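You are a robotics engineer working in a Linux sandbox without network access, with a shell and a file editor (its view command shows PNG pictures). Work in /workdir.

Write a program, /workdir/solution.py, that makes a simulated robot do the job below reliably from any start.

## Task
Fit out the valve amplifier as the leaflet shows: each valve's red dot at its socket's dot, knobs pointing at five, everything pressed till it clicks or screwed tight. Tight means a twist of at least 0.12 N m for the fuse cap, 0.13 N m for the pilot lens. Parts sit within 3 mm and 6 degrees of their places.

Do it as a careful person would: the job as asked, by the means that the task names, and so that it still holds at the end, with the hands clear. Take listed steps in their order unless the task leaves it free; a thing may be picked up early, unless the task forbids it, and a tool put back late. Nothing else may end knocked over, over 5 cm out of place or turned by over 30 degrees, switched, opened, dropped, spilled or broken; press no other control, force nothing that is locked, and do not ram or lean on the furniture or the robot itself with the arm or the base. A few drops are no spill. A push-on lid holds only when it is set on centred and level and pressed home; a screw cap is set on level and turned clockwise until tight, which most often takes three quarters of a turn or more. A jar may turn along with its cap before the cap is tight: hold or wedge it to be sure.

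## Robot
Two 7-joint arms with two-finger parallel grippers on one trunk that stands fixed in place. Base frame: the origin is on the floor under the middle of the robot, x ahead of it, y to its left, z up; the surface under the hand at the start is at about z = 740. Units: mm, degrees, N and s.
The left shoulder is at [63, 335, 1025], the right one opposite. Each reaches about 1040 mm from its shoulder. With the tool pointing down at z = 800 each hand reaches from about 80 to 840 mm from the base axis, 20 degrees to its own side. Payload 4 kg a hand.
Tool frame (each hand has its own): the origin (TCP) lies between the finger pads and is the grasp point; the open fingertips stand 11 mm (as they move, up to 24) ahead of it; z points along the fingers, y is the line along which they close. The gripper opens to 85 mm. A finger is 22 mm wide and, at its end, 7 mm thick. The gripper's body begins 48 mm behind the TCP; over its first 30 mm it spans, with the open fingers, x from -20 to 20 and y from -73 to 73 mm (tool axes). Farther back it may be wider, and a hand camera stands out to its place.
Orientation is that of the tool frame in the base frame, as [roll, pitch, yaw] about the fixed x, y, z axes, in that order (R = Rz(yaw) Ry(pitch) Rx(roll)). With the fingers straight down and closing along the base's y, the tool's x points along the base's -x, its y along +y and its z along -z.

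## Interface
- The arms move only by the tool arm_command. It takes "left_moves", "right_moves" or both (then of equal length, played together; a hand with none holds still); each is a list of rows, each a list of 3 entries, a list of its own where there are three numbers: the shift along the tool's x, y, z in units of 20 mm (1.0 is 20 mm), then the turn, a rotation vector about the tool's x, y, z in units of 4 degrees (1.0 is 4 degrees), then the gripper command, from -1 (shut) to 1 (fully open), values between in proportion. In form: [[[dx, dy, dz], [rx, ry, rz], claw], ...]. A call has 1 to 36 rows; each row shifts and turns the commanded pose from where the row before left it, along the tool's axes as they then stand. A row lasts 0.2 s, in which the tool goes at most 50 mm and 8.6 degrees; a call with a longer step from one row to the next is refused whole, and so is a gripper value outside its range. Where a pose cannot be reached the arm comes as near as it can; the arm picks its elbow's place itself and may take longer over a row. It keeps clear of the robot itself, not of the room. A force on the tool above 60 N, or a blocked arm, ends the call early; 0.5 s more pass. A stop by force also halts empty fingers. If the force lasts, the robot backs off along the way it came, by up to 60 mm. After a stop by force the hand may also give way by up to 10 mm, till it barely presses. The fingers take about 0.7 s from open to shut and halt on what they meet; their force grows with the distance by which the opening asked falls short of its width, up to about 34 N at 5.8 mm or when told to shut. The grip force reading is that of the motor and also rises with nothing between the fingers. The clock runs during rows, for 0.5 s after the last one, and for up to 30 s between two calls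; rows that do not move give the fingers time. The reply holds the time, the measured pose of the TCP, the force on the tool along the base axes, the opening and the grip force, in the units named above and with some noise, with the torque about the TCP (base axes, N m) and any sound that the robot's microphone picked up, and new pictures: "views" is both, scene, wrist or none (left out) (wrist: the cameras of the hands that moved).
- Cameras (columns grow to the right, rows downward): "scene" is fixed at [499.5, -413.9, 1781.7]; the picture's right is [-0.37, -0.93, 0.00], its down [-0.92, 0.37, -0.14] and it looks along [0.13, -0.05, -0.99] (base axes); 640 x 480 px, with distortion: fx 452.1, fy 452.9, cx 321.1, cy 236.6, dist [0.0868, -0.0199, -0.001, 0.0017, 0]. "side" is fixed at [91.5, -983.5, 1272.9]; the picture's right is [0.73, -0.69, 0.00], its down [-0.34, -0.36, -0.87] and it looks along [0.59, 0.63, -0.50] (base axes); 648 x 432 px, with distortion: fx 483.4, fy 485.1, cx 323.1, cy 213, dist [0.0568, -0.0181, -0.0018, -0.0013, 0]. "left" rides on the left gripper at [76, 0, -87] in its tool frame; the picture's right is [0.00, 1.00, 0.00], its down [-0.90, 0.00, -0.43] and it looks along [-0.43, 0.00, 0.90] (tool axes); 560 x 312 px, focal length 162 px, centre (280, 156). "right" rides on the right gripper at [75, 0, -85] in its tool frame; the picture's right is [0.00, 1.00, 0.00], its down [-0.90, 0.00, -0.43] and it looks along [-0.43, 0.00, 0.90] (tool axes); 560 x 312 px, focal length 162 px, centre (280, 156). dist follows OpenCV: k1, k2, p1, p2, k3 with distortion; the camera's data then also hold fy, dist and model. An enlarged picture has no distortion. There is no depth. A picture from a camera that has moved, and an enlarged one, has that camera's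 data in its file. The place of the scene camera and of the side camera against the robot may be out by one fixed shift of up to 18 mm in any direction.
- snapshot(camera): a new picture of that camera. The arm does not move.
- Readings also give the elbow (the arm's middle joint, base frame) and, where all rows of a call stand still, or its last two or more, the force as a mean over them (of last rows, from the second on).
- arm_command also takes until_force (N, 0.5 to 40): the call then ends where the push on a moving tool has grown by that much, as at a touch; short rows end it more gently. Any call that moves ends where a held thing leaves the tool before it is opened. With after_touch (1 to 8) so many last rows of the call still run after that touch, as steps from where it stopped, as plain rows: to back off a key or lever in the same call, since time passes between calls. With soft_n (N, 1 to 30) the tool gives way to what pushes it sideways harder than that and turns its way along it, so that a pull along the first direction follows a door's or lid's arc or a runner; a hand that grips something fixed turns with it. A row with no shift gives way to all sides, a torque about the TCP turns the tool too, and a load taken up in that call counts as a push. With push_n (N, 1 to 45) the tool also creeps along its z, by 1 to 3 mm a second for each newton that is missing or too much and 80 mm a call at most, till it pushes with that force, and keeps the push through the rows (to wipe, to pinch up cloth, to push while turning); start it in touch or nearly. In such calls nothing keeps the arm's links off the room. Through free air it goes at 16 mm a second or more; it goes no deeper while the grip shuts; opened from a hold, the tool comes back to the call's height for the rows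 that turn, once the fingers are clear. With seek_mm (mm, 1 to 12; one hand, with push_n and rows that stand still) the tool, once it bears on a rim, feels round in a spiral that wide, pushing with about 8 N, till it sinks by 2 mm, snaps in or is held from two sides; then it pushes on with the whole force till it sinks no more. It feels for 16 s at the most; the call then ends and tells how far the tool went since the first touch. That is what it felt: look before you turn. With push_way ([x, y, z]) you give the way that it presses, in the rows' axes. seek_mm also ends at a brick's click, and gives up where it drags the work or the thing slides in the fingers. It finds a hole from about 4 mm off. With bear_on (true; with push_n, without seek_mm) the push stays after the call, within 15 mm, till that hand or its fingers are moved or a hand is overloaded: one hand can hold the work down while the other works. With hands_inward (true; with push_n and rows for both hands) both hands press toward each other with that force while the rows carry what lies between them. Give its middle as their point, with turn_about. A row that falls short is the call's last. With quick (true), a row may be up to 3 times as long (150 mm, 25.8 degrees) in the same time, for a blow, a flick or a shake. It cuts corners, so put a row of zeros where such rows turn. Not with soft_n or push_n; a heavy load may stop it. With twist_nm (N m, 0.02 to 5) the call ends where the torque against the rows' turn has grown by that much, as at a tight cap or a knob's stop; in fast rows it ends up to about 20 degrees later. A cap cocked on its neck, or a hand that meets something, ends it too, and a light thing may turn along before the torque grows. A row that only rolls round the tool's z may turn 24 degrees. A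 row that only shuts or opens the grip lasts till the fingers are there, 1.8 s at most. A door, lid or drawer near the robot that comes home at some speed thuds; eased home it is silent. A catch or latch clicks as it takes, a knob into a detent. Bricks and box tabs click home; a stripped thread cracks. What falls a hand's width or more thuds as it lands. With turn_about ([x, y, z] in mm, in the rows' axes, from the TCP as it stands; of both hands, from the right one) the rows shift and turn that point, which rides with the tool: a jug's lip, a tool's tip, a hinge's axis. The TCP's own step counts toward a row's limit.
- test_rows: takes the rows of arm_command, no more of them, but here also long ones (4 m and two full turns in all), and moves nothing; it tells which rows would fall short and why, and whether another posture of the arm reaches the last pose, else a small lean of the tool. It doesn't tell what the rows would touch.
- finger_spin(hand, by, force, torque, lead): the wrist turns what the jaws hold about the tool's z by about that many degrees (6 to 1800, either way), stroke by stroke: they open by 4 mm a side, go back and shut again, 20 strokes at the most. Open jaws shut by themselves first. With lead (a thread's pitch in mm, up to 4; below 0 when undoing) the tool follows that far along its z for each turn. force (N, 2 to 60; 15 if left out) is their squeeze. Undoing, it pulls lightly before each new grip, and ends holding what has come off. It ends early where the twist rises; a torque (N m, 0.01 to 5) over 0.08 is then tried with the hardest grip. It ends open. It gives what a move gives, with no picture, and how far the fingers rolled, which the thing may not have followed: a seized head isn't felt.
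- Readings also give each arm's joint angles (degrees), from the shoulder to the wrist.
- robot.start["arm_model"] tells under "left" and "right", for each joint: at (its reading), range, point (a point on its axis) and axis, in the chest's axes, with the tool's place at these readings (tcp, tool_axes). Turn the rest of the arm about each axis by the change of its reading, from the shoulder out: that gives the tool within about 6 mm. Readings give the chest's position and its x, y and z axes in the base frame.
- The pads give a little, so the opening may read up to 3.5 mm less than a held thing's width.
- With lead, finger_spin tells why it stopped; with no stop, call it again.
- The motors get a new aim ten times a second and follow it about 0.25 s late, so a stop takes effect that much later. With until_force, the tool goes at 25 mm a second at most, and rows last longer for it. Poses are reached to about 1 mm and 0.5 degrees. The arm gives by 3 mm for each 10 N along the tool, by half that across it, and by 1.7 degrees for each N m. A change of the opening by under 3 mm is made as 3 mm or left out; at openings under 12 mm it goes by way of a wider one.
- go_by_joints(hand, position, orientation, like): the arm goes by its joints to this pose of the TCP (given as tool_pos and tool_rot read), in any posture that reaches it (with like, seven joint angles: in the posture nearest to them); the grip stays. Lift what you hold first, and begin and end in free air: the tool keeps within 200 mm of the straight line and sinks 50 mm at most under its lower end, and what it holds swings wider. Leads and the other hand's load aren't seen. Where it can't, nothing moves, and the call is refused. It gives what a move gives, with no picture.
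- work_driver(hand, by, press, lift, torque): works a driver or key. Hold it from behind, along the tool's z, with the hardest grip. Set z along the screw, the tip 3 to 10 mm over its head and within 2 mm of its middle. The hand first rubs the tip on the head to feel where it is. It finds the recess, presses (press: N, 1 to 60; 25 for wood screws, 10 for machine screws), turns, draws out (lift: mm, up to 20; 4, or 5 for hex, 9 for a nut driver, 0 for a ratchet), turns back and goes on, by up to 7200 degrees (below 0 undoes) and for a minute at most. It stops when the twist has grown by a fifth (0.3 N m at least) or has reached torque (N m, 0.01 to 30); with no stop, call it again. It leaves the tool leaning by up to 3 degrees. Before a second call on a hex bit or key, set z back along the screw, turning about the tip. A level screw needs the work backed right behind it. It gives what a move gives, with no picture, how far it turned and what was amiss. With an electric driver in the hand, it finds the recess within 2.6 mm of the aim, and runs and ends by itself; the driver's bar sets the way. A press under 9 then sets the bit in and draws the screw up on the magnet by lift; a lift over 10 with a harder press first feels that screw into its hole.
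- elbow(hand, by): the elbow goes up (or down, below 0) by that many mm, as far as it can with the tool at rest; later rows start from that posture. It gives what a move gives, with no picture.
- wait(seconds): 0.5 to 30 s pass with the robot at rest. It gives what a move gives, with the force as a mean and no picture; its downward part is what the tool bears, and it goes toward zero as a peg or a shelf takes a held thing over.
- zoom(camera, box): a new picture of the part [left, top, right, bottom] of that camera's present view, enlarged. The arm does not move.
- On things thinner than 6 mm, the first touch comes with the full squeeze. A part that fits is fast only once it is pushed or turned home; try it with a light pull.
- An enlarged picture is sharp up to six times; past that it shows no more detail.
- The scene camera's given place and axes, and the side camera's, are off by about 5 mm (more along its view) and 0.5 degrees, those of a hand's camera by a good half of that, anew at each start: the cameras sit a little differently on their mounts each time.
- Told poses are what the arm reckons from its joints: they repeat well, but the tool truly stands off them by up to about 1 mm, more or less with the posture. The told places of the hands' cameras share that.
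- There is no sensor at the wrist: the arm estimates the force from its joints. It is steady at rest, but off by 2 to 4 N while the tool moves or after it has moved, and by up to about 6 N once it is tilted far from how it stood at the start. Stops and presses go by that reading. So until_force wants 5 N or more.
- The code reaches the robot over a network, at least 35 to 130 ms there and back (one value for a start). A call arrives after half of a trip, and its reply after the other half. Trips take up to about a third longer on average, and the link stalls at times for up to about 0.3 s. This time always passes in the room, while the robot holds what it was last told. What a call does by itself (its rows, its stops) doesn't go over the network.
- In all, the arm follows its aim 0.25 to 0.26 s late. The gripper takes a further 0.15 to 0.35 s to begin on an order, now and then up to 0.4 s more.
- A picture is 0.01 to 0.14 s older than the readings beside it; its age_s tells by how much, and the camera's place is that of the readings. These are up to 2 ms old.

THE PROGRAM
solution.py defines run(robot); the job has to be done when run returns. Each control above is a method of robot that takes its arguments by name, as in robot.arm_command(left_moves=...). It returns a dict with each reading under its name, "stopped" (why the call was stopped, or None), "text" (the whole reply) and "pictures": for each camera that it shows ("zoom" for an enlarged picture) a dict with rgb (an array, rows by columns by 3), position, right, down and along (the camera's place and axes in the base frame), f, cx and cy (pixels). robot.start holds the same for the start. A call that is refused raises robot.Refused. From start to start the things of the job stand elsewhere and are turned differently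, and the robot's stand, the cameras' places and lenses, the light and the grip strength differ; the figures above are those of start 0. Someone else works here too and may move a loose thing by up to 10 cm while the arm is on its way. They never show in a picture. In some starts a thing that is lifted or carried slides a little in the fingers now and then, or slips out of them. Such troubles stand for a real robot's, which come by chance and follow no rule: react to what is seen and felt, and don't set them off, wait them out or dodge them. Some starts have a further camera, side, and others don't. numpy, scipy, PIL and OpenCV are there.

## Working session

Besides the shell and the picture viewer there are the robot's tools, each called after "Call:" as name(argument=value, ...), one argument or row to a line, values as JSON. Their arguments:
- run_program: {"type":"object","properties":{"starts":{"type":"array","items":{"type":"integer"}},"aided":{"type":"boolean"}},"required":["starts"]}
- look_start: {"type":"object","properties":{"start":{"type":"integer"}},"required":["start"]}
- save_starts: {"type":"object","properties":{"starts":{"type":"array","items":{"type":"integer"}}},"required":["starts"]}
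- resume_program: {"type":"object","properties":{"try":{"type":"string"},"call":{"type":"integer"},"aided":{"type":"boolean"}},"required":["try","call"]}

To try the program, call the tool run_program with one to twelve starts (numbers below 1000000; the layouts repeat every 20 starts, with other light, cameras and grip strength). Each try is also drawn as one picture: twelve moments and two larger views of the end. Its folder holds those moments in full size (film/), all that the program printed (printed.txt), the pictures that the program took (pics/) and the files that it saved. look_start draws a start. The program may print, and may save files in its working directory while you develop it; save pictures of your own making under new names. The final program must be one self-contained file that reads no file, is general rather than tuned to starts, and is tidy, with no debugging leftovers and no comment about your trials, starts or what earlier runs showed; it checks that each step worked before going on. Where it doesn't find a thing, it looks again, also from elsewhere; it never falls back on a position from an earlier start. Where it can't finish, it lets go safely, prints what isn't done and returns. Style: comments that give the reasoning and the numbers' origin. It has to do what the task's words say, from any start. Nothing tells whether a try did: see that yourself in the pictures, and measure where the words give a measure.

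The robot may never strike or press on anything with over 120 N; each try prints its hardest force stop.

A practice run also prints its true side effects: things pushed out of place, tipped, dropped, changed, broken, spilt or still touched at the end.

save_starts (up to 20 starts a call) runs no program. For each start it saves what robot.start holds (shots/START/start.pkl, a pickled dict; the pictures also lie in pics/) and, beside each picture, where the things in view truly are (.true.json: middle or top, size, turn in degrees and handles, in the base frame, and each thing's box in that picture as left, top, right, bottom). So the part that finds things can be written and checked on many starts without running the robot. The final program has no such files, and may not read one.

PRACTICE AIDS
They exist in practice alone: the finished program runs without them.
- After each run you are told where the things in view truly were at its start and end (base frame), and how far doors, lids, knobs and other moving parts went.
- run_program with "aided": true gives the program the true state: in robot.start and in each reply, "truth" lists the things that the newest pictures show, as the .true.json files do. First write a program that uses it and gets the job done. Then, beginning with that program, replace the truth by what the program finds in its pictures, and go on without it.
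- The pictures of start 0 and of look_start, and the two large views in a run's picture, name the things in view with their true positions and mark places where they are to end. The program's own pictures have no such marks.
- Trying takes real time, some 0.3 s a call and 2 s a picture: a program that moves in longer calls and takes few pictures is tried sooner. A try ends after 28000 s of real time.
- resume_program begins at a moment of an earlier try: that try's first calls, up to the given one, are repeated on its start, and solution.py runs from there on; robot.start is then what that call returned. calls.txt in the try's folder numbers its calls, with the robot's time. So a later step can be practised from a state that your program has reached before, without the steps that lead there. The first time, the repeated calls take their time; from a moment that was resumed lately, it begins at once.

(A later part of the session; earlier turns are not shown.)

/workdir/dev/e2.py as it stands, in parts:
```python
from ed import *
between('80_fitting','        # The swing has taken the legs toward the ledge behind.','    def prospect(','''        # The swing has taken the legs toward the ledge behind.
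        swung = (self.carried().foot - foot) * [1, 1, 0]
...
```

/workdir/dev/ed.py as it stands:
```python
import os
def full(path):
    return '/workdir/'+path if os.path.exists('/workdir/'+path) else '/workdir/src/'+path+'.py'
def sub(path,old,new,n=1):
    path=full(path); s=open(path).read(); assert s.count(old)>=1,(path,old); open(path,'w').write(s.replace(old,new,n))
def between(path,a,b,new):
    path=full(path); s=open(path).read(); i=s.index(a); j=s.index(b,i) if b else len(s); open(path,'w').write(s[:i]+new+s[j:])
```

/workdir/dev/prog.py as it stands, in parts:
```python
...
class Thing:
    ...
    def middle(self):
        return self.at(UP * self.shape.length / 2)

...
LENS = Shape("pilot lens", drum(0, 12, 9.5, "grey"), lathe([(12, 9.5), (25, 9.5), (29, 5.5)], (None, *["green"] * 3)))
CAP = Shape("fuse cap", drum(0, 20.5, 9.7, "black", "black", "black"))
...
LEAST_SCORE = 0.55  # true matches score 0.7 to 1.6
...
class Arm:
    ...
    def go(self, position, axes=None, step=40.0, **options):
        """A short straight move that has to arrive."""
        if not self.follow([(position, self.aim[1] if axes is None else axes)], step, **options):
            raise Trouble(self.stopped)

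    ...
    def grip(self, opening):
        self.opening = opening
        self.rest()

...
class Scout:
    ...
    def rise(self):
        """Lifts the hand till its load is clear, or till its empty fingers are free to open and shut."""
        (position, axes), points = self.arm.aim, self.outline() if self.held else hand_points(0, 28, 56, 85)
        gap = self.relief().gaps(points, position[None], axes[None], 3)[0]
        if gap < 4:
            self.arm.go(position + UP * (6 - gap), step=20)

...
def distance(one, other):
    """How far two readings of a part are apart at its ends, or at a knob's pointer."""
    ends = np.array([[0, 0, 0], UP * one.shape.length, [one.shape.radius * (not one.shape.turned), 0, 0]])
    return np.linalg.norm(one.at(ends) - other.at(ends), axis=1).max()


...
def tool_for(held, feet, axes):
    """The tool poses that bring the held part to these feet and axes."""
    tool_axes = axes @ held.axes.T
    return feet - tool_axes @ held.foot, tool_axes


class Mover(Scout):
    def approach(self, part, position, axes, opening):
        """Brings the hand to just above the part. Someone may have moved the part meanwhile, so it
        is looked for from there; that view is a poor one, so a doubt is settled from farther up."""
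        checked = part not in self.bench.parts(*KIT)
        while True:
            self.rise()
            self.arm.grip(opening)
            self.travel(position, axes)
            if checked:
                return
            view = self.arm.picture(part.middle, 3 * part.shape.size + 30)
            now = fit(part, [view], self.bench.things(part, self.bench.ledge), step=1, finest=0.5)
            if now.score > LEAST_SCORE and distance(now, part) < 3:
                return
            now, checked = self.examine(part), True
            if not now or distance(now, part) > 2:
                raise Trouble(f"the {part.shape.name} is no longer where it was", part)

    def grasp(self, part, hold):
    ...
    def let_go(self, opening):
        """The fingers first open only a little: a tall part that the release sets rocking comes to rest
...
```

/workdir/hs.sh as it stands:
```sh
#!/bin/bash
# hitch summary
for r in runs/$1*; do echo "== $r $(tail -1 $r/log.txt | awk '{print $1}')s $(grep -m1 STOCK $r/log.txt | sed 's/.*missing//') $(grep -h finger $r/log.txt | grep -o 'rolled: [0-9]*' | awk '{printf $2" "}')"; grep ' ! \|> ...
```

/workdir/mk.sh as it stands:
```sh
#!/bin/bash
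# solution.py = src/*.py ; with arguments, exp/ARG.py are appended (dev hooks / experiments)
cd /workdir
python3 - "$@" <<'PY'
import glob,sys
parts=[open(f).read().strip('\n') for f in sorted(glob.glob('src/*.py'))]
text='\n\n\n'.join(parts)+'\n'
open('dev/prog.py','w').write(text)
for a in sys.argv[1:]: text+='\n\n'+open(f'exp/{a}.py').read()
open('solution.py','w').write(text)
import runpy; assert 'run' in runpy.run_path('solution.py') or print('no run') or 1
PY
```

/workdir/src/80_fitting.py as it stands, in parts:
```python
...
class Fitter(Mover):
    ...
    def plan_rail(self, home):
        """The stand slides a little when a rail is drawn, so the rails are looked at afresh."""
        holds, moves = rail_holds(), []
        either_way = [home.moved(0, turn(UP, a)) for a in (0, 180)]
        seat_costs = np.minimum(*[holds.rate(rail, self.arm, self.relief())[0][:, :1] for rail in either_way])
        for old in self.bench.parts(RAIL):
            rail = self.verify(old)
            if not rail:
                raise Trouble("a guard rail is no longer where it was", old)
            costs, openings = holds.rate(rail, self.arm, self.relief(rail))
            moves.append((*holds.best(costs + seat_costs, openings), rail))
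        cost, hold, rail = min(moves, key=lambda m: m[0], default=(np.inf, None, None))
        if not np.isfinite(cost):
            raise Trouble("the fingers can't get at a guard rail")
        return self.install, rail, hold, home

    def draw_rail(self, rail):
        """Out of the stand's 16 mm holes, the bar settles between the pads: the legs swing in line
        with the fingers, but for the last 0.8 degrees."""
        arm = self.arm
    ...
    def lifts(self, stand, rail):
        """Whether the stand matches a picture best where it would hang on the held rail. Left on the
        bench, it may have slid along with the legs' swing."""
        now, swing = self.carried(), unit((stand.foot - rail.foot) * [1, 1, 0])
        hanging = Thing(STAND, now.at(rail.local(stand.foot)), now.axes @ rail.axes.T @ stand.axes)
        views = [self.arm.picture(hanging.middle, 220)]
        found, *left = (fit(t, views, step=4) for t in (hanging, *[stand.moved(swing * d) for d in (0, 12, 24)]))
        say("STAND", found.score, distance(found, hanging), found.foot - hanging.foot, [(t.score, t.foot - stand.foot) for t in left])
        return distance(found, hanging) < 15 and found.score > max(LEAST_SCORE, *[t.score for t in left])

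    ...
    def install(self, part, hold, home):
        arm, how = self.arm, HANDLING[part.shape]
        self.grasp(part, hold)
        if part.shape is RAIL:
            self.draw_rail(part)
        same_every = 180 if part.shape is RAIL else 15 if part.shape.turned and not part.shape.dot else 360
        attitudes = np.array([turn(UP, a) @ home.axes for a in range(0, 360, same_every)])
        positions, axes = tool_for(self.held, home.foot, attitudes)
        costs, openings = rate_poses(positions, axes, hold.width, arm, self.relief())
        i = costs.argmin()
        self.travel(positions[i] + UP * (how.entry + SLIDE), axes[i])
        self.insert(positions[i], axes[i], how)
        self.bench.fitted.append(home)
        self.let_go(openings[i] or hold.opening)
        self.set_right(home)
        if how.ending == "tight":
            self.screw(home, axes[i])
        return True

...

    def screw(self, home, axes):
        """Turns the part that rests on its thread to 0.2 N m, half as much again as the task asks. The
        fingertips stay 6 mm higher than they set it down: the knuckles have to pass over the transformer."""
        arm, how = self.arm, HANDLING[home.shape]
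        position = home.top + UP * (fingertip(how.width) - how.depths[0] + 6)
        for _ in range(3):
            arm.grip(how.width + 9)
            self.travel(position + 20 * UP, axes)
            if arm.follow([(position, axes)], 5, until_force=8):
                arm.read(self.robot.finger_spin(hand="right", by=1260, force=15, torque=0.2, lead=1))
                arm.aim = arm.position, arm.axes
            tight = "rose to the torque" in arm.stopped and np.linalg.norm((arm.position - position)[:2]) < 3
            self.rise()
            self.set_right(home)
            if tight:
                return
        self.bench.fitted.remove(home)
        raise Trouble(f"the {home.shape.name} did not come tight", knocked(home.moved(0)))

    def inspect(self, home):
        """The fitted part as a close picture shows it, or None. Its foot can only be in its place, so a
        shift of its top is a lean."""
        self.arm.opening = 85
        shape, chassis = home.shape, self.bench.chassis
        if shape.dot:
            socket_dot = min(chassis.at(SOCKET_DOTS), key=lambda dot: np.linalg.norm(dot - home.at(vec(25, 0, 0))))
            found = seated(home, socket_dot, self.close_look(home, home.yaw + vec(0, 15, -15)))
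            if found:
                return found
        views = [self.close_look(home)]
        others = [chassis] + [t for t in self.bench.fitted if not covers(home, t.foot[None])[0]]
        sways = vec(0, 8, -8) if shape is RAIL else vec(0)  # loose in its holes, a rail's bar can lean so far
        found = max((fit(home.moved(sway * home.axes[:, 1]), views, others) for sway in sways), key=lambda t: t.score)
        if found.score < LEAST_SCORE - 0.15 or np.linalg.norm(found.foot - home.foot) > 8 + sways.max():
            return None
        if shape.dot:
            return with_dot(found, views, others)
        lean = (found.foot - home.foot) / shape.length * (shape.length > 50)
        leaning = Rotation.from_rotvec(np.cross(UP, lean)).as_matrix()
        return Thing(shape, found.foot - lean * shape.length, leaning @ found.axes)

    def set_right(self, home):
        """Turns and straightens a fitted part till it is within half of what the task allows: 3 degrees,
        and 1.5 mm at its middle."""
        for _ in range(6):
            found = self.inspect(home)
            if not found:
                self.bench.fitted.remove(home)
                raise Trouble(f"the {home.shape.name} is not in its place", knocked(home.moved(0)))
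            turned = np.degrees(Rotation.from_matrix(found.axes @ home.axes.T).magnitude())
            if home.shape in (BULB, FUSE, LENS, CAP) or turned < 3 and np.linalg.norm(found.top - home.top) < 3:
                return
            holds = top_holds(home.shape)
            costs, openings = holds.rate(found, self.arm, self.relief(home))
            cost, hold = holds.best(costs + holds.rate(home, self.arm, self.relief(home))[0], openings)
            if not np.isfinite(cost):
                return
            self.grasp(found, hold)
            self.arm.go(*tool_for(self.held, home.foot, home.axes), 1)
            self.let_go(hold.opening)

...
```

```bash
cd /workdir/dev && cat > e3.py <<'E'
from ed import *
sub('80_fitting','''        return distance(found, hanging) < 15 and found.score > max(LEAST_SCORE, *[t.score for t in left])''',
'''        # The true reading leads by 0.2 or more; a needless setting down does less harm than a missed one.
        return distance(found, hanging) < 15 and found.score > max(LEAST_SCORE, *[t.score - 0.1 for t in left])''')
sub('80_fitting','''        self.let_go(openings[i] or hold.opening)
        self.set_right(home)
        if how.ending == "tight":
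            self.screw(home, axes[i])''','''        opening = openings[i] or hold.opening
        self.let_go(opening)
        self.set_right(home)
        if how.ending == "tight":
            self.screw(home, axes[i], opening)''')
sub('80_fitting','def screw(self, home, axes):','def screw(self, home, axes, opening):')
sub('80_fitting','arm.grip(how.width + 9)','arm.grip(opening)')
sub('80_fitting','''            self.rise()
            self.set_right(home)
            if tight:
                return
''','''            self.rise()
            if np.linalg.norm(self.set_right(home).top - home.top) < 3 and tight:  # a cocked one feels tight too
                return
''')
sub('80_fitting','''        if found.score < LEAST_SCORE - 0.15 or np.linalg.norm(found.foot - home.foot) > 8 + sways.max():
''','''        limit = 12 if shape in (LENS, CAP) else 8 + sways.max()  # not yet screwed, those two can lean by 25 degrees
        if found.score < LEAST_SCORE - 0.15 or np.linalg.norm(found.foot - home.foot) > limit:
''')
sub('80_fitting','''        and 1.5 mm at its middle."""''','''        and 1.5 mm at its middle. Returns it as last seen."""''')
sub('80_fitting','''np.linalg.norm(found.top - home.top) < 3:
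                return
            holds''','''np.linalg.norm(found.top - home.top) < 3:
                break
            holds''')
sub('80_fitting','''            if not np.isfinite(cost):
                return
            self.grasp(found, hold)
            self.arm.go(*tool_for(self.held, home.foot, home.axes), 1)
            self.let_go(hold.opening)
''','''            if not np.isfinite(cost):
                break
            self.grasp(found, hold)
            self.arm.go(*tool_for(self.held, home.foot, home.axes), 1)
            self.let_go(hold.opening)
        return found
''')
E
python e3.py && cd .. && ./mk.sh dev job && sed -n '/def draw_rail/,/def prospect/p' src/80_fitting.py
```

```text
    def draw_rail(self, rail):
        """Out of the stand's 16 mm holes, the bar settles between the pads: the legs swing in line
        with the fingers, but for the last 0.8 degrees."""
        arm = self.arm
        arm.go(arm.aim[0] + 30 * UP, step=5)
        foot = self.carried().foot
        roll = angles_of(self.hold.axes)[2]
        swing = turn(self.hold.axes.T @ level(angles_of(self.hold.axes)[0]), roll - np.clip(roll, -0.8, 0.8))
        bar = self.held.at(UP * 136)
        self.held = Thing(RAIL, bar + swing @ (self.held.foot - bar), swing @ self.held.axes)
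        # The swing has taken the legs toward the ledge behind.
        swung = (self.carried().foot - foot) * [1, 1, 0]
        arm.go(arm.aim[0] - 1.3 * swung, step=10)
        for stand in self.bench.parts(STAND):
            # Legs that lean toward the stand's middle can jam in their holes under its weight.
            if swung @ (stand.foot - rail.foot) > 0 and self.lifts(stand, rail):
                self.shed(stand, rail, min(5 * abs(roll), 32) * level(azimuth_of(arm.shoulder - rail.foot)))

    def lifts(self, stand, rail):
        """Whether the stand matches a picture best where it would hang on the held rail. Left on the
        bench, it may have slid along with the legs' swing."""
        now, swing = self.carried(), unit((stand.foot - rail.foot) * [1, 1, 0])
        hanging = Thing(STAND, now.at(rail.local(stand.foot)), now.axes @ rail.axes.T @ stand.axes)
        views = [self.arm.picture(hanging.middle, 220)]
        found, *left = (fit(t, views, step=4) for t in (hanging, *[stand.moved(swing * d) for d in (0, 12, 24)]))
        say("STAND", found.score, distance(found, hanging), found.foot - hanging.foot, [(t.score, t.foot - stand.foot) for t in left])
        # The true reading leads by 0.2 or more; a needless setting down does less harm than a missed one.
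        return distance(found, hanging) < 15 and found.score > max(LEAST_SCORE, *[t.score - 0.1 for t in left])

    def shed(self, stand, rail, shift):
        """Sets the stand down with the legs upright, and draws the rail again. For that the hand has
        to come nearer: the shift is 5 mm for each degree that it leant."""
        arm, moved = self.arm, stand.moved(shift)
        position, axes = tool_for(self.held, rail.foot + shift, rail.axes)
        arm.follow([(position + 30 * UP, axes)], 5)
        arm.feel(position - 5 * UP)
        arm.go(position + 30 * UP, axes, 5)
        if self.lifts(moved, rail.moved(shift)):
            arm.feel(position - 5 * UP)
            self.let_go(self.hold.opening)
            raise Trouble("the guard rail sticks in its stand", stand, *self.bench.parts(RAIL))
        for thing in self.bench.parts(STAND, RAIL):
            self.bench.replace(thing, thing.moved(shift))

    def prospect(self, part, before, after):
```

Call:
run_program(
  starts=[297,298,299,300,301,302,303,304,305,306,307,316],
)

```text
start 297: the program ran to its end; ended at 1592 s after 672 calls; force stops 0; side effects: none; picture: runs/071_start297/film.png
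truly, at the start (base frame, mm): pilot bulb middle [469.0, -665.0, 752.0], turned -127.0 degrees; guard rail middle [798.0, -203.0, 814.0], turned 14.0 degrees; guard rail middle [845.0, -191.0, 814.0], turned 14.0 degrees; rectifier valve middle [721.0, -141.0, 783.0], turned -121.0 degrees; power valve middle [646.0, -124.0, 756.0], turned -111.0 degrees; power valve middle [422.0, -264.0, 756.0], turned 7.0 degrees; preamp valve middle [712.0, -259.0, 782.0], turned -121.0 degrees; shield can middle [529.0, -469.0, 754.0], turned -23.0 degrees; preamp valve middle [652.0, -258.0, 782.0], turned -46.0 degrees; shield can middle [502.0, -393.0, 754.0], turned 21.0 degrees; preamp valve middle [592.0, -257.0, 782.0], turned -76.0 degrees; shield can middle [573.0, -345.0, 754.0], turned -83.0 degrees; pointer knob middle [561.0, -531.0, 750.0], turned 176.0 degrees; pointer knob middle [571.0, -599.0, 750.0], turned 100.0 degrees; pointer knob middle [462.0, -514.0, 750.0], turned 12.0 degrees; fuse cap middle [764.0, -752.0, 750.0], turned -25.0 degrees
truly, at the end (base frame, mm): pilot bulb middle [678.0, -390.0, 806.0], turned -66.0 degrees; guard rail middle [740.0, -657.0, 844.0], turned 90.0 degrees; guard rail middle [741.0, -322.0, 844.0], turned 90.0 degrees; rectifier valve middle [795.0, -443.0, 838.0], turned -90.0 degrees; power valve middle [795.0, -494.0, 845.0], turned -90.0 degrees; power valve middle [795.0, -545.0, 845.0], turned -89.0 degrees; preamp valve middle [734.0, -574.0, 823.0], turned -90.0 degrees; shield can middle [734.0, -522.0, 826.0], turned 60.0 degrees; preamp valve middle [734.0, -470.0, 823.0], turned -90.0 degrees; shield can middle [734.0, -470.0, 826.0], turned 60.0 degrees; preamp valve middle [734.0, -522.0, 823.0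], turned -90.0 degrees; shield can middle [734.0, -574.0, 826.0], turned 45.0 degrees; pointer knob middle [677.0, -460.0, 808.0], turned -91.0 degrees; pointer knob middle [677.0, -590.0, 808.0], turned -90.0 degrees; pointer knob middle [677.0, -525.0, 808.0], turned -90.0 degrees; fuse cap middle [728.0, -390.0, 807.0], turned -50.0 degrees

start 298: the program ran to its end; ended at 1761 s after 763 calls; force stops 0; side effects: none; picture: runs/071_start298/film.png
truly, at the start (base frame, mm): glass fuse middle [739.0, -792.0, 760.0], turned -116.0 degrees; pilot bulb middle [607.0, -469.0, 752.0], turned -131.0 degrees; guard rail middle [791.0, -210.0, 814.0], turned 0.0 degrees; guard rail middle [839.0, -210.0, 814.0], turned 0.0 degrees; rectifier valve middle [730.0, -139.0, 756.0], turned -99.0 degrees; power valve middle [636.0, -85.0, 756.0], turned -14.0 degrees; power valve middle [567.0, -109.0, 756.0], turned -33.0 degrees; preamp valve middle [705.0, -245.0, 782.0], turned -120.0 degrees; shield can middle [562.0, -411.0, 754.0], turned -18.0 degrees; preamp valve middle [645.0, -245.0, 782.0], turned -45.0 degrees; shield can middle [505.0, -526.0, 754.0], turned -99.0 degrees; preamp valve middle [497.0, -203.0, 750.0], turned 152.0 degrees; shield can middle [463.0, -416.0, 754.0], turned 39.0 degrees; pointer knob middle [560.0, -530.0, 750.0], turned 43.0 degrees; pointer knob middle [594.0, -587.0, 750.0], turned 100.0 degrees; pointer knob middle [573.0, -727.0, 750.0], turned -32.0 degrees
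truly, at the end (base frame, mm): glass fuse middle [728.0, -390.0, 798.0], turned -86.0 degrees; pilot bulb middle [678.0, -390.0, 806.0], turned -116.0 degrees; guard rail middle [741.0, -657.0, 844.0], turned -90.0 degrees; guard rail middle [741.0, -323.0, 844.0], turned -90.0 degrees; rectifier valve middle [795.0, -443.0, 838.0], turned -90.0 degrees; power valve middle [795.0, -494.0, 845.0], turned -91.0 degrees; power valve middle [795.0, -545.0, 845.0], turned -89.0 degrees; preamp valve middle [734.0, -522.0, 823.0], turned -90.0 degrees; shield can middle [734.0, -574.0, 826.0], turned -43.0 degrees; preamp valve middle [734.0, -470.0, 823.0], turned -90.0 degrees; shield can middle [734.0, -522.0, 826.0], turned -91.0 degrees; preamp valve middle [734.0, -574.0, 823.0], turned -90.0 degrees; shield can middle [734.0, -470.0, 826.0], turned -71.0 degrees; pointer knob middle [677.0, -590.0, 808.0], turned -90.0 degrees; pointer knob middle [677.0, -525.0, 808.0], turned -90.0 degrees; pointer knob middle [677.0, -460.0, 808.0], turned -90.0 degrees

start 299: the program ran to its end; ended at 1596 s after 682 calls; force stops 0; side effects: none; picture: runs/071_start299/film.png
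truly, at the start (base frame, mm): glass fuse middle [645.0, -736.0, 760.0], turned -95.0 degrees; pilot bulb middle [770.0, -845.0, 752.0], turned -135.0 degrees; guard rail middle [791.0, -180.0, 814.0], turned 2.0 degrees; guard rail middle [839.0, -178.0, 814.0], turned 2.0 degrees; rectifier valve middle [709.0, -150.0, 791.0], turned -65.0 degrees; power valve middle [649.0, -151.0, 798.0], turned -130.0 degrees; power valve middle [505.0, -232.0, 756.0], turned -179.0 degrees; preamp valve middle [710.0, -206.0, 782.0], turned -120.0 degrees; shield can middle [430.0, -452.0, 754.0], turned -7.0 degrees; preamp valve middle [650.0, -207.0, 782.0], turned -45.0 degrees; shield can middle [472.0, -358.0, 754.0], turned 6.0 degrees; preamp valve middle [592.0, -265.0, 750.0], turned -169.0 degrees; shield can middle [542.0, -417.0, 754.0], turned 111.0 degrees; pointer knob middle [550.0, -525.0, 750.0], turned -44.0 degrees; pointer knob middle [569.0, -652.0, 750.0], turned -34.0 degrees; pointer knob middle [433.0, -657.0, 750.0], turned 103.0 degrees
truly, at the end (base frame, mm): glass fuse middle [728.0, -390.0, 798.0], turned -66.0 degrees; pilot bulb middle [678.0, -390.0, 806.0], turned -75.0 degrees; guard rail middle [741.0, -657.0, 844.0], turned -90.0 degrees; guard rail middle [740.0, -323.0, 844.0], turned -90.0 degrees; rectifier valve middle [795.0, -443.0, 838.0], turned -89.0 degrees; power valve middle [795.0, -545.0, 845.0], turned -91.0 degrees; power valve middle [795.0, -494.0, 845.0], turned -90.0 degrees; preamp valve middle [734.0, -522.0, 823.0], turned -90.0 degrees; shield can middle [734.0, -470.0, 826.0], turned 47.0 degrees; preamp valve middle [734.0, -470.0, 823.0], turned -90.0 degrees; shield can middle [734.0, -574.0, 826.0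], turned -74.0 degrees; preamp valve middle [734.0, -574.0, 823.0], turned -90.0 degrees; shield can middle [734.0, -522.0, 826.0], turned 35.0 degrees; pointer knob middle [677.0, -460.0, 808.0], turned -90.0 degrees; pointer knob middle [677.0, -525.0, 808.0], turned -90.0 degrees; pointer knob middle [677.0, -590.0, 808.0], turned -89.0 degrees

start 300: the program ran to its end; ended at 1598 s after 661 calls; force stops 0; side effects: none; picture: runs/071_start300/film.png
truly, at the start (base frame, mm): pilot bulb middle [451.0, -706.0, 752.0], turned -8.0 degrees; guard rail middle [805.0, -179.0, 814.0], turned 0.0 degrees; guard rail middle [853.0, -180.0, 814.0], turned 0.0 degrees; rectifier valve middle [717.0, -192.0, 791.0], turned -65.0 degrees; power valve middle [657.0, -192.0, 798.0], turned -130.0 degrees; power valve middle [488.0, -140.0, 756.0], turned 52.0 degrees; preamp valve middle [716.0, -248.0, 782.0], turned -120.0 degrees; shield can middle [535.0, -373.0, 754.0], turned -19.0 degrees; preamp valve middle [656.0, -248.0, 782.0], turned -45.0 degrees; shield can middle [504.0, -288.0, 754.0], turned 133.0 degrees; preamp valve middle [522.0, -233.0, 750.0], turned 163.0 degrees; shield can middle [559.0, -447.0, 754.0], turned 109.0 degrees; pointer knob middle [519.0, -527.0, 750.0], turned 77.0 degrees; pointer knob middle [586.0, -546.0, 750.0], turned 44.0 degrees; pointer knob middle [466.0, -533.0, 750.0], turned -35.0 degrees; fuse cap middle [522.0, -744.0, 750.0], turned 67.0 degrees
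truly, at the end (base frame, mm): pilot bulb middle [678.0, -390.0, 806.0], turned 37.0 degrees; guard rail middle [741.0, -657.0, 844.0], turned -90.0 degrees; guard rail middle [739.0, -323.0, 844.0], turned -90.0 degrees; rectifier valve middle [795.0, -443.0, 838.0], turned -90.0 degrees; power valve middle [795.0, -545.0, 845.0], turned -89.0 degrees; power valve middle [795.0, -494.0, 845.0], turned -89.0 degrees; preamp valve middle [734.0, -522.0, 823.0], turned -90.0 degrees; shield can middle [734.0, -470.0, 826.0], turned -91.0 degrees; preamp valve middle [734.0, -470.0, 823.0], turned -90.0 degrees; shield can middle [734.0, -522.0, 826.0], turned 28.0 degrees; preamp valve middle [734.0, -574.0, 823.0], turned -90.0 degrees; shield can middle [734.0, -574.0, 826.0], turned 59.0 degrees; pointer knob middle [677.0, -525.0, 808.0], turned -89.0 degrees; pointer knob middle [677.0, -590.0, 808.0], turned -90.0 degrees; pointer knob middle [677.0, -460.0, 808.0], turned -90.0 degrees; fuse cap middle [728.0, -390.0, 807.0], turned 112.0 degrees

start 301: the program ran to its end; ended at 2465 s after 1127 calls; force stops 0; side effects: none; picture: runs/071_start301/film.png
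truly, at the start (base frame, mm): glass fuse middle [605.0, -702.0, 760.0], turned -100.0 degrees; pilot bulb middle [651.0, -697.0, 752.0], turned -67.0 degrees; guard rail middle [774.0, -175.0, 814.0], turned -16.0 degrees; guard rail middle [820.0, -189.0, 814.0], turned -16.0 degrees; rectifier valve middle [638.0, -114.0, 756.0], turned 64.0 degrees; power valve middle [610.0, -180.0, 798.0], turned -133.0 degrees; power valve middle [552.0, -131.0, 756.0], turned -87.0 degrees; preamp valve middle [709.0, -248.0, 750.0], turned -176.0 degrees; shield can middle [494.0, -375.0, 754.0], turned 112.0 degrees; preamp valve middle [608.0, -236.0, 782.0], turned -48.0 degrees; shield can middle [578.0, -353.0, 754.0], turned -51.0 degrees; preamp valve middle [495.0, -206.0, 750.0], turned 176.0 degrees; shield can middle [475.0, -612.0, 754.0], turned 8.0 degrees; pointer knob middle [569.0, -486.0, 750.0], turned -54.0 degrees; pointer knob middle [512.0, -533.0, 750.0], turned 108.0 degrees; pointer knob middle [599.0, -549.0, 750.0], turned 174.0 degrees
truly, at the end (base frame, mm): glass fuse middle [605.0, -702.0, 760.0], turned -100.0 degrees; pilot bulb middle [651.0, -697.0, 752.0], turned -67.0 degrees; guard rail middle [774.0, -175.0, 814.0], turned -16.0 degrees; guard rail middle [820.0, -189.0, 814.0], turned -16.0 degrees; rectifier valve middle [795.0, -443.0, 838.0], turned -90.0 degrees; power valve middle [795.0, -545.0, 845.0], turned -90.0 degrees; power valve middle [795.0, -494.0, 845.0], turned -90.0 degrees; preamp valve middle [734.0, -574.0, 823.0], turned -90.0 degrees; shield can middle [734.0, -470.0, 826.0], turned 60.0 degrees; preamp valve middle [734.0, -470.0, 823.0], turned -89.0 degrees; shield can middle [734.0, -522.0,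 826.0], turned -46.0 degrees; preamp valve middle [734.0, -522.0, 823.0], turned -90.0 degrees; shield can middle [580.0, -1186.0, 752.0], turned 90.0 degrees; pointer knob middle [569.0, -486.0, 750.0], turned -54.0 degrees; pointer knob middle [512.0, -533.0, 750.0], turned 108.0 degrees; pointer knob middle [599.0, -549.0, 750.0], turned 174.0 degrees
Stopped: no shield can could be found. Not fitted: shield can, pilot bulb, fuse, pilot lens, fuse cap, knob, knob, knob, guard rail, guard rail.

start 302: the program ran to its end; ended at 1810 s after 762 calls; force stops 0; side effects: none; picture: runs/071_start302/film.png
truly, at the start (base frame, mm): glass fuse middle [576.0, -702.0, 760.0], turned -81.0 degrees; pilot bulb middle [474.0, -681.0, 752.0], turned -28.0 degrees; guard rail middle [713.0, -211.0, 814.0], turned 5.0 degrees; guard rail middle [761.0, -206.0, 814.0], turned 5.0 degrees; rectifier valve middle [624.0, -153.0, 756.0], turned -86.0 degrees; power valve middle [562.0, -117.0, 756.0], turned -85.0 degrees; power valve middle [451.0, -189.0, 756.0], turned 147.0 degrees; preamp valve middle [592.0, -294.0, 750.0], turned 89.0 degrees; shield can middle [587.0, -435.0, 754.0], turned 130.0 degrees; preamp valve middle [562.0, -247.0, 782.0], turned -58.0 degrees; shield can middle [443.0, -420.0, 754.0], turned -44.0 degrees; preamp valve middle [484.0, -283.0, 750.0], turned -116.0 degrees; shield can middle [592.0, -508.0, 754.0], turned -20.0 degrees; pointer knob middle [492.0, -587.0, 750.0], turned -13.0 degrees; pointer knob middle [572.0, -609.0, 750.0], turned 114.0 degrees; pointer knob middle [415.0, -580.0, 750.0], turned -160.0 degrees
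truly, at the end (base frame, mm): pilot bulb middle [678.0, -390.0, 806.0], turned 17.0 degrees; guard rail middle [741.0, -657.0, 844.0], turned -90.0 degrees; guard rail middle [741.0, -323.0, 844.0], turned -90.0 degrees; rectifier valve middle [795.0, -443.0, 838.0], turned -90.0 degrees; power valve middle [795.0, -545.0, 845.0], turned -89.0 degrees; power valve middle [795.0, -494.0, 845.0], turned -90.0 degrees; preamp valve middle [734.0, -574.0, 823.0], turned -90.0 degrees; shield can middle [734.0, -522.0, 826.0], turned 46.0 degrees; preamp valve middle [734.0, -470.0, 823.0], turned -90.0 degrees; shield can middle [734.0, -470.0, 826.0], turned -73.0 degrees; preamp valve middle [734.0, -522.0, 823.0], turned -90.0 degrees; shield can middle [734.0, -574.0, 826.0], turned -59.0 degrees; pointer knob middle [677.0, -525.0, 808.0], turned -90.0 degrees; pointer knob middle [677.0, -590.0, 808.0], turned -91.0 degrees; pointer knob middle [677.0, -460.0, 808.0], turned -89.0 degrees; fuse cap middle [728.0, -390.0, 807.0], turned 132.0 degrees

start 303: the program ran to its end; ended at 1721 s after 753 calls; force stops 0; side effects: none; picture: runs/071_start303/film.png
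truly, at the start (base frame, mm): pilot bulb middle [565.0, -598.0, 752.0], turned 113.0 degrees; guard rail middle [794.0, -208.0, 814.0], turned 11.0 degrees; guard rail middle [841.0, -199.0, 814.0], turned 11.0 degrees; rectifier valve middle [661.0, -129.0, 756.0], turned -119.0 degrees; power valve middle [646.0, -193.0, 798.0], turned -129.0 degrees; power valve middle [474.0, -172.0, 756.0], turned -108.0 degrees; preamp valve middle [707.0, -248.0, 782.0], turned -119.0 degrees; shield can middle [607.0, -539.0, 754.0], turned -96.0 degrees; preamp valve middle [647.0, -249.0, 782.0], turned -44.0 degrees; shield can middle [549.0, -498.0, 754.0], turned -160.0 degrees; preamp valve middle [508.0, -273.0, 750.0], turned -37.0 degrees; shield can middle [564.0, -406.0, 754.0], turned 7.0 degrees; pointer knob middle [483.0, -480.0, 750.0], turned -73.0 degrees; pointer knob middle [608.0, -637.0, 750.0], turned -166.0 degrees; pointer knob middle [493.0, -715.0, 750.0], turned 80.0 degrees; fuse cap middle [474.0, -553.0, 750.0], turned 42.0 degrees
truly, at the end (base frame, mm): pilot bulb middle [678.0, -390.0, 806.0], turned 142.0 degrees; guard rail middle [740.0, -657.0, 844.0], turned 90.0 degrees; guard rail middle [740.0, -323.0, 844.0], turned 90.0 degrees; rectifier valve middle [795.0, -443.0, 838.0], turned -90.0 degrees; power valve middle [795.0, -545.0, 846.0], turned -90.0 degrees; power valve middle [795.0, -494.0, 845.0], turned -90.0 degrees; preamp valve middle [734.0, -522.0, 823.0], turned -90.0 degrees; shield can middle [734.0, -574.0, 826.0], turned 45.0 degrees; preamp valve middle [734.0, -470.0, 823.0], turned -90.0 degrees; shield can middle [734.0, -522.0, 826.0], turned -111.0 degrees; preamp valve middle [734.0, -574.0, 823.0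], turned -91.0 degrees; shield can middle [734.0, -470.0, 826.0], turned 48.0 degrees; pointer knob middle [677.0, -460.0, 808.0], turned -89.0 degrees; pointer knob middle [677.0, -590.0, 808.0], turned -89.0 degrees; pointer knob middle [677.0, -525.0, 808.0], turned -90.0 degrees; fuse cap middle [728.0, -390.0, 807.0], turned 73.0 degrees

start 304: the program ran to its end; ended at 1847 s after 765 calls; force stops 0; side effects: none; picture: runs/071_start304/film.png
truly, at the start (base frame, mm): pilot bulb middle [425.0, -678.0, 752.0], turned 1.0 degrees; guard rail middle [805.0, -217.0, 814.0], turned -2.0 degrees; guard rail middle [853.0, -219.0, 814.0], turned -2.0 degrees; rectifier valve middle [658.0, -125.0, 756.0], turned 93.0 degrees; power valve middle [645.0, -189.0, 798.0], turned -130.0 degrees; power valve middle [384.0, -274.0, 756.0], turned -47.0 degrees; preamp valve middle [746.0, -220.0, 750.0], turned -178.0 degrees; shield can middle [582.0, -449.0, 754.0], turned -128.0 degrees; preamp valve middle [627.0, -293.0, 750.0], turned -98.0 degrees; shield can middle [479.0, -217.0, 754.0], turned -10.0 degrees; preamp valve middle [485.0, -271.0, 750.0], turned -112.0 degrees; shield can middle [569.0, -369.0, 754.0], turned -154.0 degrees; pointer knob middle [532.0, -572.0, 750.0], turned 67.0 degrees; pointer knob middle [563.0, -520.0, 750.0], turned -91.0 degrees; pointer knob middle [506.0, -679.0, 750.0], turned 29.0 degrees; fuse cap middle [473.0, -843.0, 750.0], turned -140.0 degrees
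truly, at the end (base frame, mm): pilot bulb middle [679.0, -390.0, 806.0], turned 46.0 degrees; guard rail middle [741.0, -657.0, 844.0], turned -90.0 degrees; guard rail middle [741.0, -323.0, 844.0], turned -90.0 degrees; rectifier valve middle [795.0, -443.0, 838.0], turned -90.0 degrees; power valve middle [795.0, -545.0, 845.0], turned -90.0 degrees; power valve middle [795.0, -494.0, 845.0], turned -89.0 degrees; preamp valve middle [734.0, -522.0, 823.0], turned -90.0 degrees; shield can middle [734.0, -522.0, 826.0], turned 31.0 degrees; preamp valve middle [734.0, -574.0, 823.0], turned -90.0 degrees; shield can middle [734.0, -470.0, 826.0], turned 48.0 degrees; preamp valve middle [734.0, -470.0, 823.0], turned -89.0 degrees; shield can middle [734.0, -574.0, 826.0], turned -62.0 degrees; pointer knob middle [677.0, -525.0, 808.0], turned -90.0 degrees; pointer knob middle [677.0, -460.0, 808.0], turned -90.0 degrees; pointer knob middle [677.0, -590.0, 808.0], turned -90.0 degrees; fuse cap middle [728.0, -390.0, 807.0], turned -96.0 degrees

start 305: the program ran to its end; ended at 1823 s after 776 calls; force stops 0; side effects: none; picture: runs/071_start305/film.png
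truly, at the start (base frame, mm): pilot bulb middle [580.0, -443.0, 752.0], turned 105.0 degrees; guard rail middle [788.0, -195.0, 814.0], turned 1.0 degrees; guard rail middle [836.0, -193.0, 814.0], turned 1.0 degrees; rectifier valve middle [674.0, -107.0, 756.0], turned -8.0 degrees; power valve middle [645.0, -189.0, 798.0], turned -130.0 degrees; power valve middle [481.0, -315.0, 756.0], turned -3.0 degrees; preamp valve middle [705.0, -245.0, 782.0], turned -120.0 degrees; shield can middle [499.0, -624.0, 754.0], turned 30.0 degrees; preamp valve middle [645.0, -245.0, 782.0], turned -45.0 degrees; shield can middle [602.0, -379.0, 754.0], turned -3.0 degrees; preamp valve middle [426.0, -348.0, 750.0], turned 65.0 degrees; shield can middle [445.0, -403.0, 754.0], turned 82.0 degrees; pointer knob middle [453.0, -509.0, 750.0], turned -90.0 degrees; pointer knob middle [601.0, -588.0, 750.0], turned 117.0 degrees; pointer knob middle [619.0, -713.0, 750.0], turned -62.0 degrees; fuse cap middle [559.0, -735.0, 750.0], turned 121.0 degrees
truly, at the end (base frame, mm): pilot bulb middle [678.0, -390.0, 806.0], turned 120.0 degrees; guard rail middle [741.0, -657.0, 844.0], turned -90.0 degrees; guard rail middle [739.0, -323.0, 844.0], turned -90.0 degrees; rectifier valve middle [795.0, -443.0, 838.0], turned -91.0 degrees; power valve middle [795.0, -545.0, 845.0], turned -90.0 degrees; power valve middle [795.0, -494.0, 845.0], turned -91.0 degrees; preamp valve middle [734.0, -522.0, 823.0], turned -90.0 degrees; shield can middle [734.0, -574.0, 826.0], turned -103.0 degrees; preamp valve middle [734.0, -470.0, 823.0], turned -90.0 degrees; shield can middle [734.0, -522.0, 826.0], turned -103.0 degrees; preamp valve middle [734.0, -574.0, 823.0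], turned -89.0 degrees; shield can middle [734.0, -470.0, 826.0], turned 60.0 degrees; pointer knob middle [677.0, -460.0, 808.0], turned -90.0 degrees; pointer knob middle [677.0, -590.0, 808.0], turned -91.0 degrees; pointer knob middle [677.0, -525.0, 808.0], turned -90.0 degrees; fuse cap middle [728.0, -390.0, 807.0], turned 168.0 degrees

start 306: the program ran to its end; ended at 1721 s after 753 calls; force stops 0; side effects: none; picture: runs/071_start306/film.png
truly, at the start (base frame, mm): pilot bulb middle [489.0, -666.0, 752.0], turned -56.0 degrees; guard rail middle [804.0, -198.0, 814.0], turned 2.0 degrees; guard rail middle [852.0, -196.0, 814.0], turned 2.0 degrees; rectifier valve middle [716.0, -98.0, 756.0], turned 63.0 degrees; power valve middle [642.0, -128.0, 756.0], turned 97.0 degrees; power valve middle [518.0, -111.0, 756.0], turned -17.0 degrees; preamp valve middle [721.0, -260.0, 782.0], turned -122.0 degrees; shield can middle [562.0, -408.0, 754.0], turned 154.0 degrees; preamp valve middle [661.0, -258.0, 782.0], turned -47.0 degrees; shield can middle [496.0, -318.0, 754.0], turned -64.0 degrees; preamp valve middle [496.0, -219.0, 750.0], turned -168.0 degrees; shield can middle [577.0, -476.0, 754.0], turned -23.0 degrees; pointer knob middle [522.0, -575.0, 750.0], turned 34.0 degrees; pointer knob middle [579.0, -561.0, 750.0], turned 73.0 degrees; pointer knob middle [443.0, -546.0, 750.0], turned -84.0 degrees; fuse cap middle [488.0, -804.0, 750.0], turned 20.0 degrees
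truly, at the end (base frame, mm): pilot bulb middle [678.0, -390.0, 806.0], turned -11.0 degrees; guard rail middle [741.0, -657.0, 844.0], turned -90.0 degrees; guard rail middle [740.0, -322.0, 844.0], turned -90.0 degrees; rectifier valve middle [795.0, -443.0, 838.0], turned -90.0 degrees; power valve middle [795.0, -494.0, 845.0], turned -90.0 degrees; power valve middle [795.0, -545.0, 845.0], turned -90.0 degrees; preamp valve middle [734.0, -522.0, 823.0], turned -90.0 degrees; shield can middle [734.0, -574.0, 826.0], turned 91.0 degrees; preamp valve middle [734.0, -470.0, 823.0], turned -90.0 degrees; shield can middle [734.0, -470.0, 826.0], turned 42.0 degrees; preamp valve middle [734.0, -574.0, 823.0], turned -90.0 degrees; shield can middle [734.0, -522.0, 826.0], turned 46.0 degrees; pointer knob middle [677.0, -525.0, 808.0], turned -91.0 degrees; pointer knob middle [677.0, -590.0, 808.0], turned -91.0 degrees; pointer knob middle [677.0, -460.0, 808.0], turned -88.0 degrees; fuse cap middle [728.0, -390.0, 807.0], turned 70.0 degrees

start 307: the program ran to its end; ended at 1354 s after 710 calls; force stops 0; side effects: none; picture: runs/071_start307/film.png
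truly, at the start (base frame, mm): glass fuse middle [588.0, -732.0, 760.0], turned -99.0 degrees; pilot bulb middle [721.0, -790.0, 752.0], turned 146.0 degrees; guard rail middle [788.0, -178.0, 814.0], turned 7.0 degrees; guard rail middle [836.0, -172.0, 814.0], turned 7.0 degrees; rectifier valve middle [705.0, -189.0, 791.0], turned -65.0 degrees; power valve middle [659.0, -125.0, 756.0], turned -51.0 degrees; power valve middle [528.0, -120.0, 756.0], turned 77.0 degrees; preamp valve middle [714.0, -297.0, 750.0], turned -85.0 degrees; shield can middle [578.0, -396.0, 754.0], turned -102.0 degrees; preamp valve middle [645.0, -245.0, 782.0], turned -45.0 degrees; shield can middle [376.0, -248.0, 754.0], turned 74.0 degrees; preamp valve middle [593.0, -321.0, 750.0], turned -110.0 degrees; shield can middle [493.0, -336.0, 754.0], turned -48.0 degrees; pointer knob middle [487.0, -476.0, 750.0], turned 22.0 degrees; pointer knob middle [576.0, -626.0, 750.0], turned 57.0 degrees; pointer knob middle [492.0, -534.0, 750.0], turned -139.0 degrees
truly, at the end (base frame, mm): glass fuse middle [588.0, -732.0, 760.0], turned -99.0 degrees; pilot bulb middle [721.0, -790.0, 752.0], turned 146.0 degrees; guard rail middle [788.0, -178.0, 814.0], turned 7.0 degrees; guard rail middle [836.0, -172.0, 814.0], turned 7.0 degrees; rectifier valve middle [795.0, -443.0, 838.0], turned -90.0 degrees; power valve middle [795.0, -494.0, 845.0], turned -89.0 degrees; power valve middle [796.0, -545.0, 845.0], turned -90.0 degrees; preamp valve middle [714.0, -297.0, 750.0], turned -85.0 degrees; shield can middle [578.0, -396.0, 754.0], turned -102.0 degrees; preamp valve middle [734.0, -470.0, 823.0], turned -91.0 degrees; shield can middle [376.0, -248.0, 754.0],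 turned 74.0 degrees; preamp valve middle [734.0, -522.0, 823.0], turned -89.0 degrees; shield can middle [493.0, -336.0, 754.0], turned -48.0 degrees; pointer knob middle [487.0, -476.0, 750.0], turned 22.0 degrees; pointer knob middle [576.0, -626.0, 750.0], turned 57.0 degrees; pointer knob middle [492.0, -534.0, 750.0], turned -139.0 degrees
Stopped: the fingers can't get at the preamp valve. Not fitted: preamp valve, shield can, shield can, shield can, pilot bulb, fuse, pilot lens, fuse cap, knob, knob, knob, guard rail, guard rail.

start 316: the program ran to its end; ended at 1893 s after 825 calls; force stops 0; side effects: none; picture: runs/071_start316/film.png
truly, at the start (base frame, mm): glass fuse middle [619.0, -723.0, 760.0], turned -104.0 degrees; pilot bulb middle [584.0, -857.0, 752.0], turned -58.0 degrees; guard rail middle [797.0, -176.0, 814.0], turned 2.0 degrees; guard rail middle [845.0, -174.0, 814.0], turned 2.0 degrees; rectifier valve middle [705.0, -189.0, 791.0], turned -65.0 degrees; power valve middle [656.0, -112.0, 756.0], turned 131.0 degrees; power valve middle [470.0, -145.0, 756.0], turned 40.0 degrees; preamp valve middle [703.0, -286.0, 750.0], turned 81.0 degrees; shield can middle [410.0, -390.0, 754.0], turned 170.0 degrees; preamp valve middle [645.0, -245.0, 782.0], turned -45.0 degrees; shield can middle [742.0, -126.0, 754.0], turned 128.0 degrees; preamp valve middle [541.0, -226.0, 750.0], turned 1.0 degrees; shield can middle [602.0, -323.0, 754.0], turned 52.0 degrees; pointer knob middle [493.0, -489.0, 750.0], turned 27.0 degrees; pointer knob middle [553.0, -509.0, 750.0], turned -119.0 degrees; pointer knob middle [480.0, -617.0, 750.0], turned 80.0 degrees
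truly, at the end (base frame, mm): pilot bulb middle [678.0, -390.0, 806.0], turned -13.0 degrees; guard rail middle [740.0, -657.0, 844.0], turned -90.0 degrees; guard rail middle [739.0, -324.0, 844.0], turned -90.0 degrees; rectifier valve middle [795.0, -443.0, 838.0], turned -90.0 degrees; power valve middle [795.0, -494.0, 845.0], turned -90.0 degrees; power valve middle [795.0, -545.0, 845.0], turned -89.0 degrees; preamp valve middle [734.0, -574.0, 823.0], turned -90.0 degrees; shield can middle [734.0, -574.0, 826.0], turned -63.0 degrees; preamp valve middle [734.0, -470.0, 823.0], turned -90.0 degrees; shield can middle [734.0, -470.0, 826.0], turned 59.0 degrees; preamp valve middle [734.0, -522.0, 823.0], turned -90.0 degrees; shield can middle [734.0, -522.0, 826.0], turned 47.0 degrees; pointer knob middle [677.0, -525.0, 808.0], turned -90.0 degrees; pointer knob middle [677.0, -460.0, 808.0], turned -89.0 degrees; pointer knob middle [677.0, -590.0, 808.0], turned -92.0 degrees; fuse cap middle [728.0, -390.0, 807.0], turned 6.0 degrees
```

```bash
cd /workdir; ./hs.sh 071 | cut -c1-170; grep -h STAND runs/071*/log.txt | sed 's/np.float64//g; s/array//g' | sed -E 's/([0-9]\.[0-9]{2})[0-9]+/\1/g' | cut -c1-170
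```

```text
== runs/071_start297 1061s  {} 692 720 
330 ! grasp the shield can is no longer where it was
== runs/071_start298 1104s  {} 692 682 
126 > nudge rectifier [728.7 -140. 756.8] L-17
267 ! put_down the power did not stay where it was put
267 ! restage the power did not stay where it was put
== runs/071_start299 1059s  {} 682 721 
301 ! grasp the shield can is no longer where it was
== runs/071_start300 1058s  {} 692 682 
== runs/071_start301 1437s  {} 
163 ! install the rectifier touches too early, so it has slid in the fingers
174 ! put_down the rectifier did not stay where it was put
545 > nudge preamp [707.6 -247.8 751.6] L-88
620 ! grasp the shield can is no longer where it was
1126 ! fit_part no shield can could be found
== runs/071_start302 1125s  {} 682 680 
345 > nudge rack [570.2 -217.4 751.6] yaw166.8
== runs/071_start303 1102s  {} 692 682 
410 ! grasp the shield can is no longer where it was
536 ! grasp the pilot lens is no longer where it was
556 arm_co {} [400.3 -647.9 827.8] F [0.2 -1.2 0.1] w 0.0 [stopped in row 19 (right hand):
556 ! put_down stopped in row 19 (right hand): the held thing left the tool; the commanded
556 ! restage stopped in row 19 (right hand): the held thing left the tool; the commanded 
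556 > recover stopped in row 19 (right hand): the held thing left the tool; the commanded 
== runs/071_start304 1140s  {} 692 682 
293 > nudge preamp [746.2 -219.6 750.5] L-91
362 > nudge preamp [627.2 -292.8 750.5] L-8
== runs/071_start305 1239s  {} 682 682 
281 arm_co {} [412.3 -334. 824.1] F [-0.5 -1.6 -0.1] w 0.0 [stopped in row 3 (right hand):
281 ! put_down stopped in row 3 (right hand): the held thing left the tool; the commanded 
281 ! restage stopped in row 3 (right hand): the held thing left the tool; the commanded p
281 > recover stopped in row 3 (right hand): the held thing left the tool; the commanded p
439 ! grasp the shield can is no longer where it was
552 ! grasp the fingers did not shut to the width of the fuse
== runs/071_start306 1129s  {} 692 682 
185 arm_co {} [520. -120.8 819.4] F [1.6 0.5 1. ] w 0.0 [stopped in row 4 (right hand): th
185 ! put_down stopped in row 4 (right hand): the held thing left the tool; the commanded 
185 ! restage stopped in row 4 (right hand): the held thing left the tool; the commanded p
185 > recover stopped in row 4 (right hand): the held thing left the tool; the commanded p
273 ! grasp the power is no longer where it was
== runs/071_start307 865s  {'preamp valve': 1} 
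330 > nudge rack [644.8 -214.3 751.3] yaw0.0
339 ! make_room the fingers cant get at the preamp
365 ! make_room the fingers cant get at the preamp
391 ! make_room the fingers cant get at the preamp
417 ! make_room the fingers cant get at the preamp
443 ! make_room the fingers cant get at the preamp
469 ! make_room the fingers cant get at the preamp
498 ! make_room the fingers cant get at the preamp
525 ! make_room the fingers cant get at the preamp
552 ! make_room the fingers cant get at the preamp
578 ! make_room the fingers cant get at the preamp
604 ! make_room the fingers cant get at the preamp
630 ! make_room the fingers cant get at the preamp
657 ! make_room the fingers cant get at the preamp
== runs/071_start316 1142s  {} 682 721 
319 > nudge preamp [704.1 -285.1 751. ] L168
505 ! grasp the shield can is no longer where it was
529 ! grasp the shield can is no longer where it was
1020 636 STAND 0.89 5.58 [4.2 3.6 0. ] [((1.20), ([2.9, 0.9, 0. ])), ((1.17), ([2.9, 0.9, 0. ])), ((1.02), ([23. ,  4.3,  0. ]))]
1060 725 STAND 0.96 3.09 [-0.8 -2.6  0. ] [((1.30), ([ 6.5, -0.8,  0. ])), ((1.30), ([ 6.5, -0.7,  0. ])), ((1.05), ([24. , -0.1,  0. ]))]
1014 642 STAND 1.12 3.59 [-3.5 -0.4  0. ] [((0.84), ([7.6, 1.5, 0. ])), ((0.81), ([9., 4., 0.])), ((0.92), ([23.8,  3.7,  0. ]))]
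1018 646 STAND 0.95 7.11 [-6.1 -3.6  0. ] [((1.16), ([ 0.6, -0.4,  0. ])), ((1.16), ([ 0.6, -0.3,  0. ])), ((0.87), ([25.8,  0.8,  0. ]))]
1017 625 STAND 0.71 15.83 [ 8.2 -2.8  0. ] [((1.01), ([9. , 1.6, 0. ])), ((1.02), ([9. , 1.7, 0. ])), ((1.22), ([26.5,  1.6,  0. ]))]
1062 717 STAND 0.86 10.09 [8.5 4.5 0. ] [((1.11), ([10. ,  2.4,  0. ])), ((1.11), ([9.9, 2.5, 0. ])), ((1.10), ([26.9,  3.7,  0. ]))]
1099 727 STAND 1.00 7.98 [ 7.5 -2.8  0. ] [((1.20), ([ 6.5, -0.9,  0. ])), ((1.22), ([ 6.5, -0.7,  0. ])), ((1.12), ([28.6, -0.4,  0. ]))]
1188 734 STAND 0.79 8.17 [ 7.5 -3.3  0. ] [((1.17), ([ 5.1, -0.9,  0. ])), ((1.18), ([ 5.1, -0.9,  0. ])), ((0.94), ([26.7, -0.3,  0. ]))]
1083 713 STAND 0.94 8.96 [ 8.4 -3.2  0. ] [((1.19), ([ 8.2, -0.4,  0. ])), ((1.19), ([ 8.2, -0.4,  0. ])), ((1.29), ([26.7,  0. ,  0. ]))]
1097 785 STAND 0.82 11.45 [ 8.4 -5.3  0. ] [((1.10), ([19.4, -2.2,  0. ])), ((1.11), ([20.1, -5.3,  0. ])), ((1.28), ([24.5, -0.2,  0. ]))]
```

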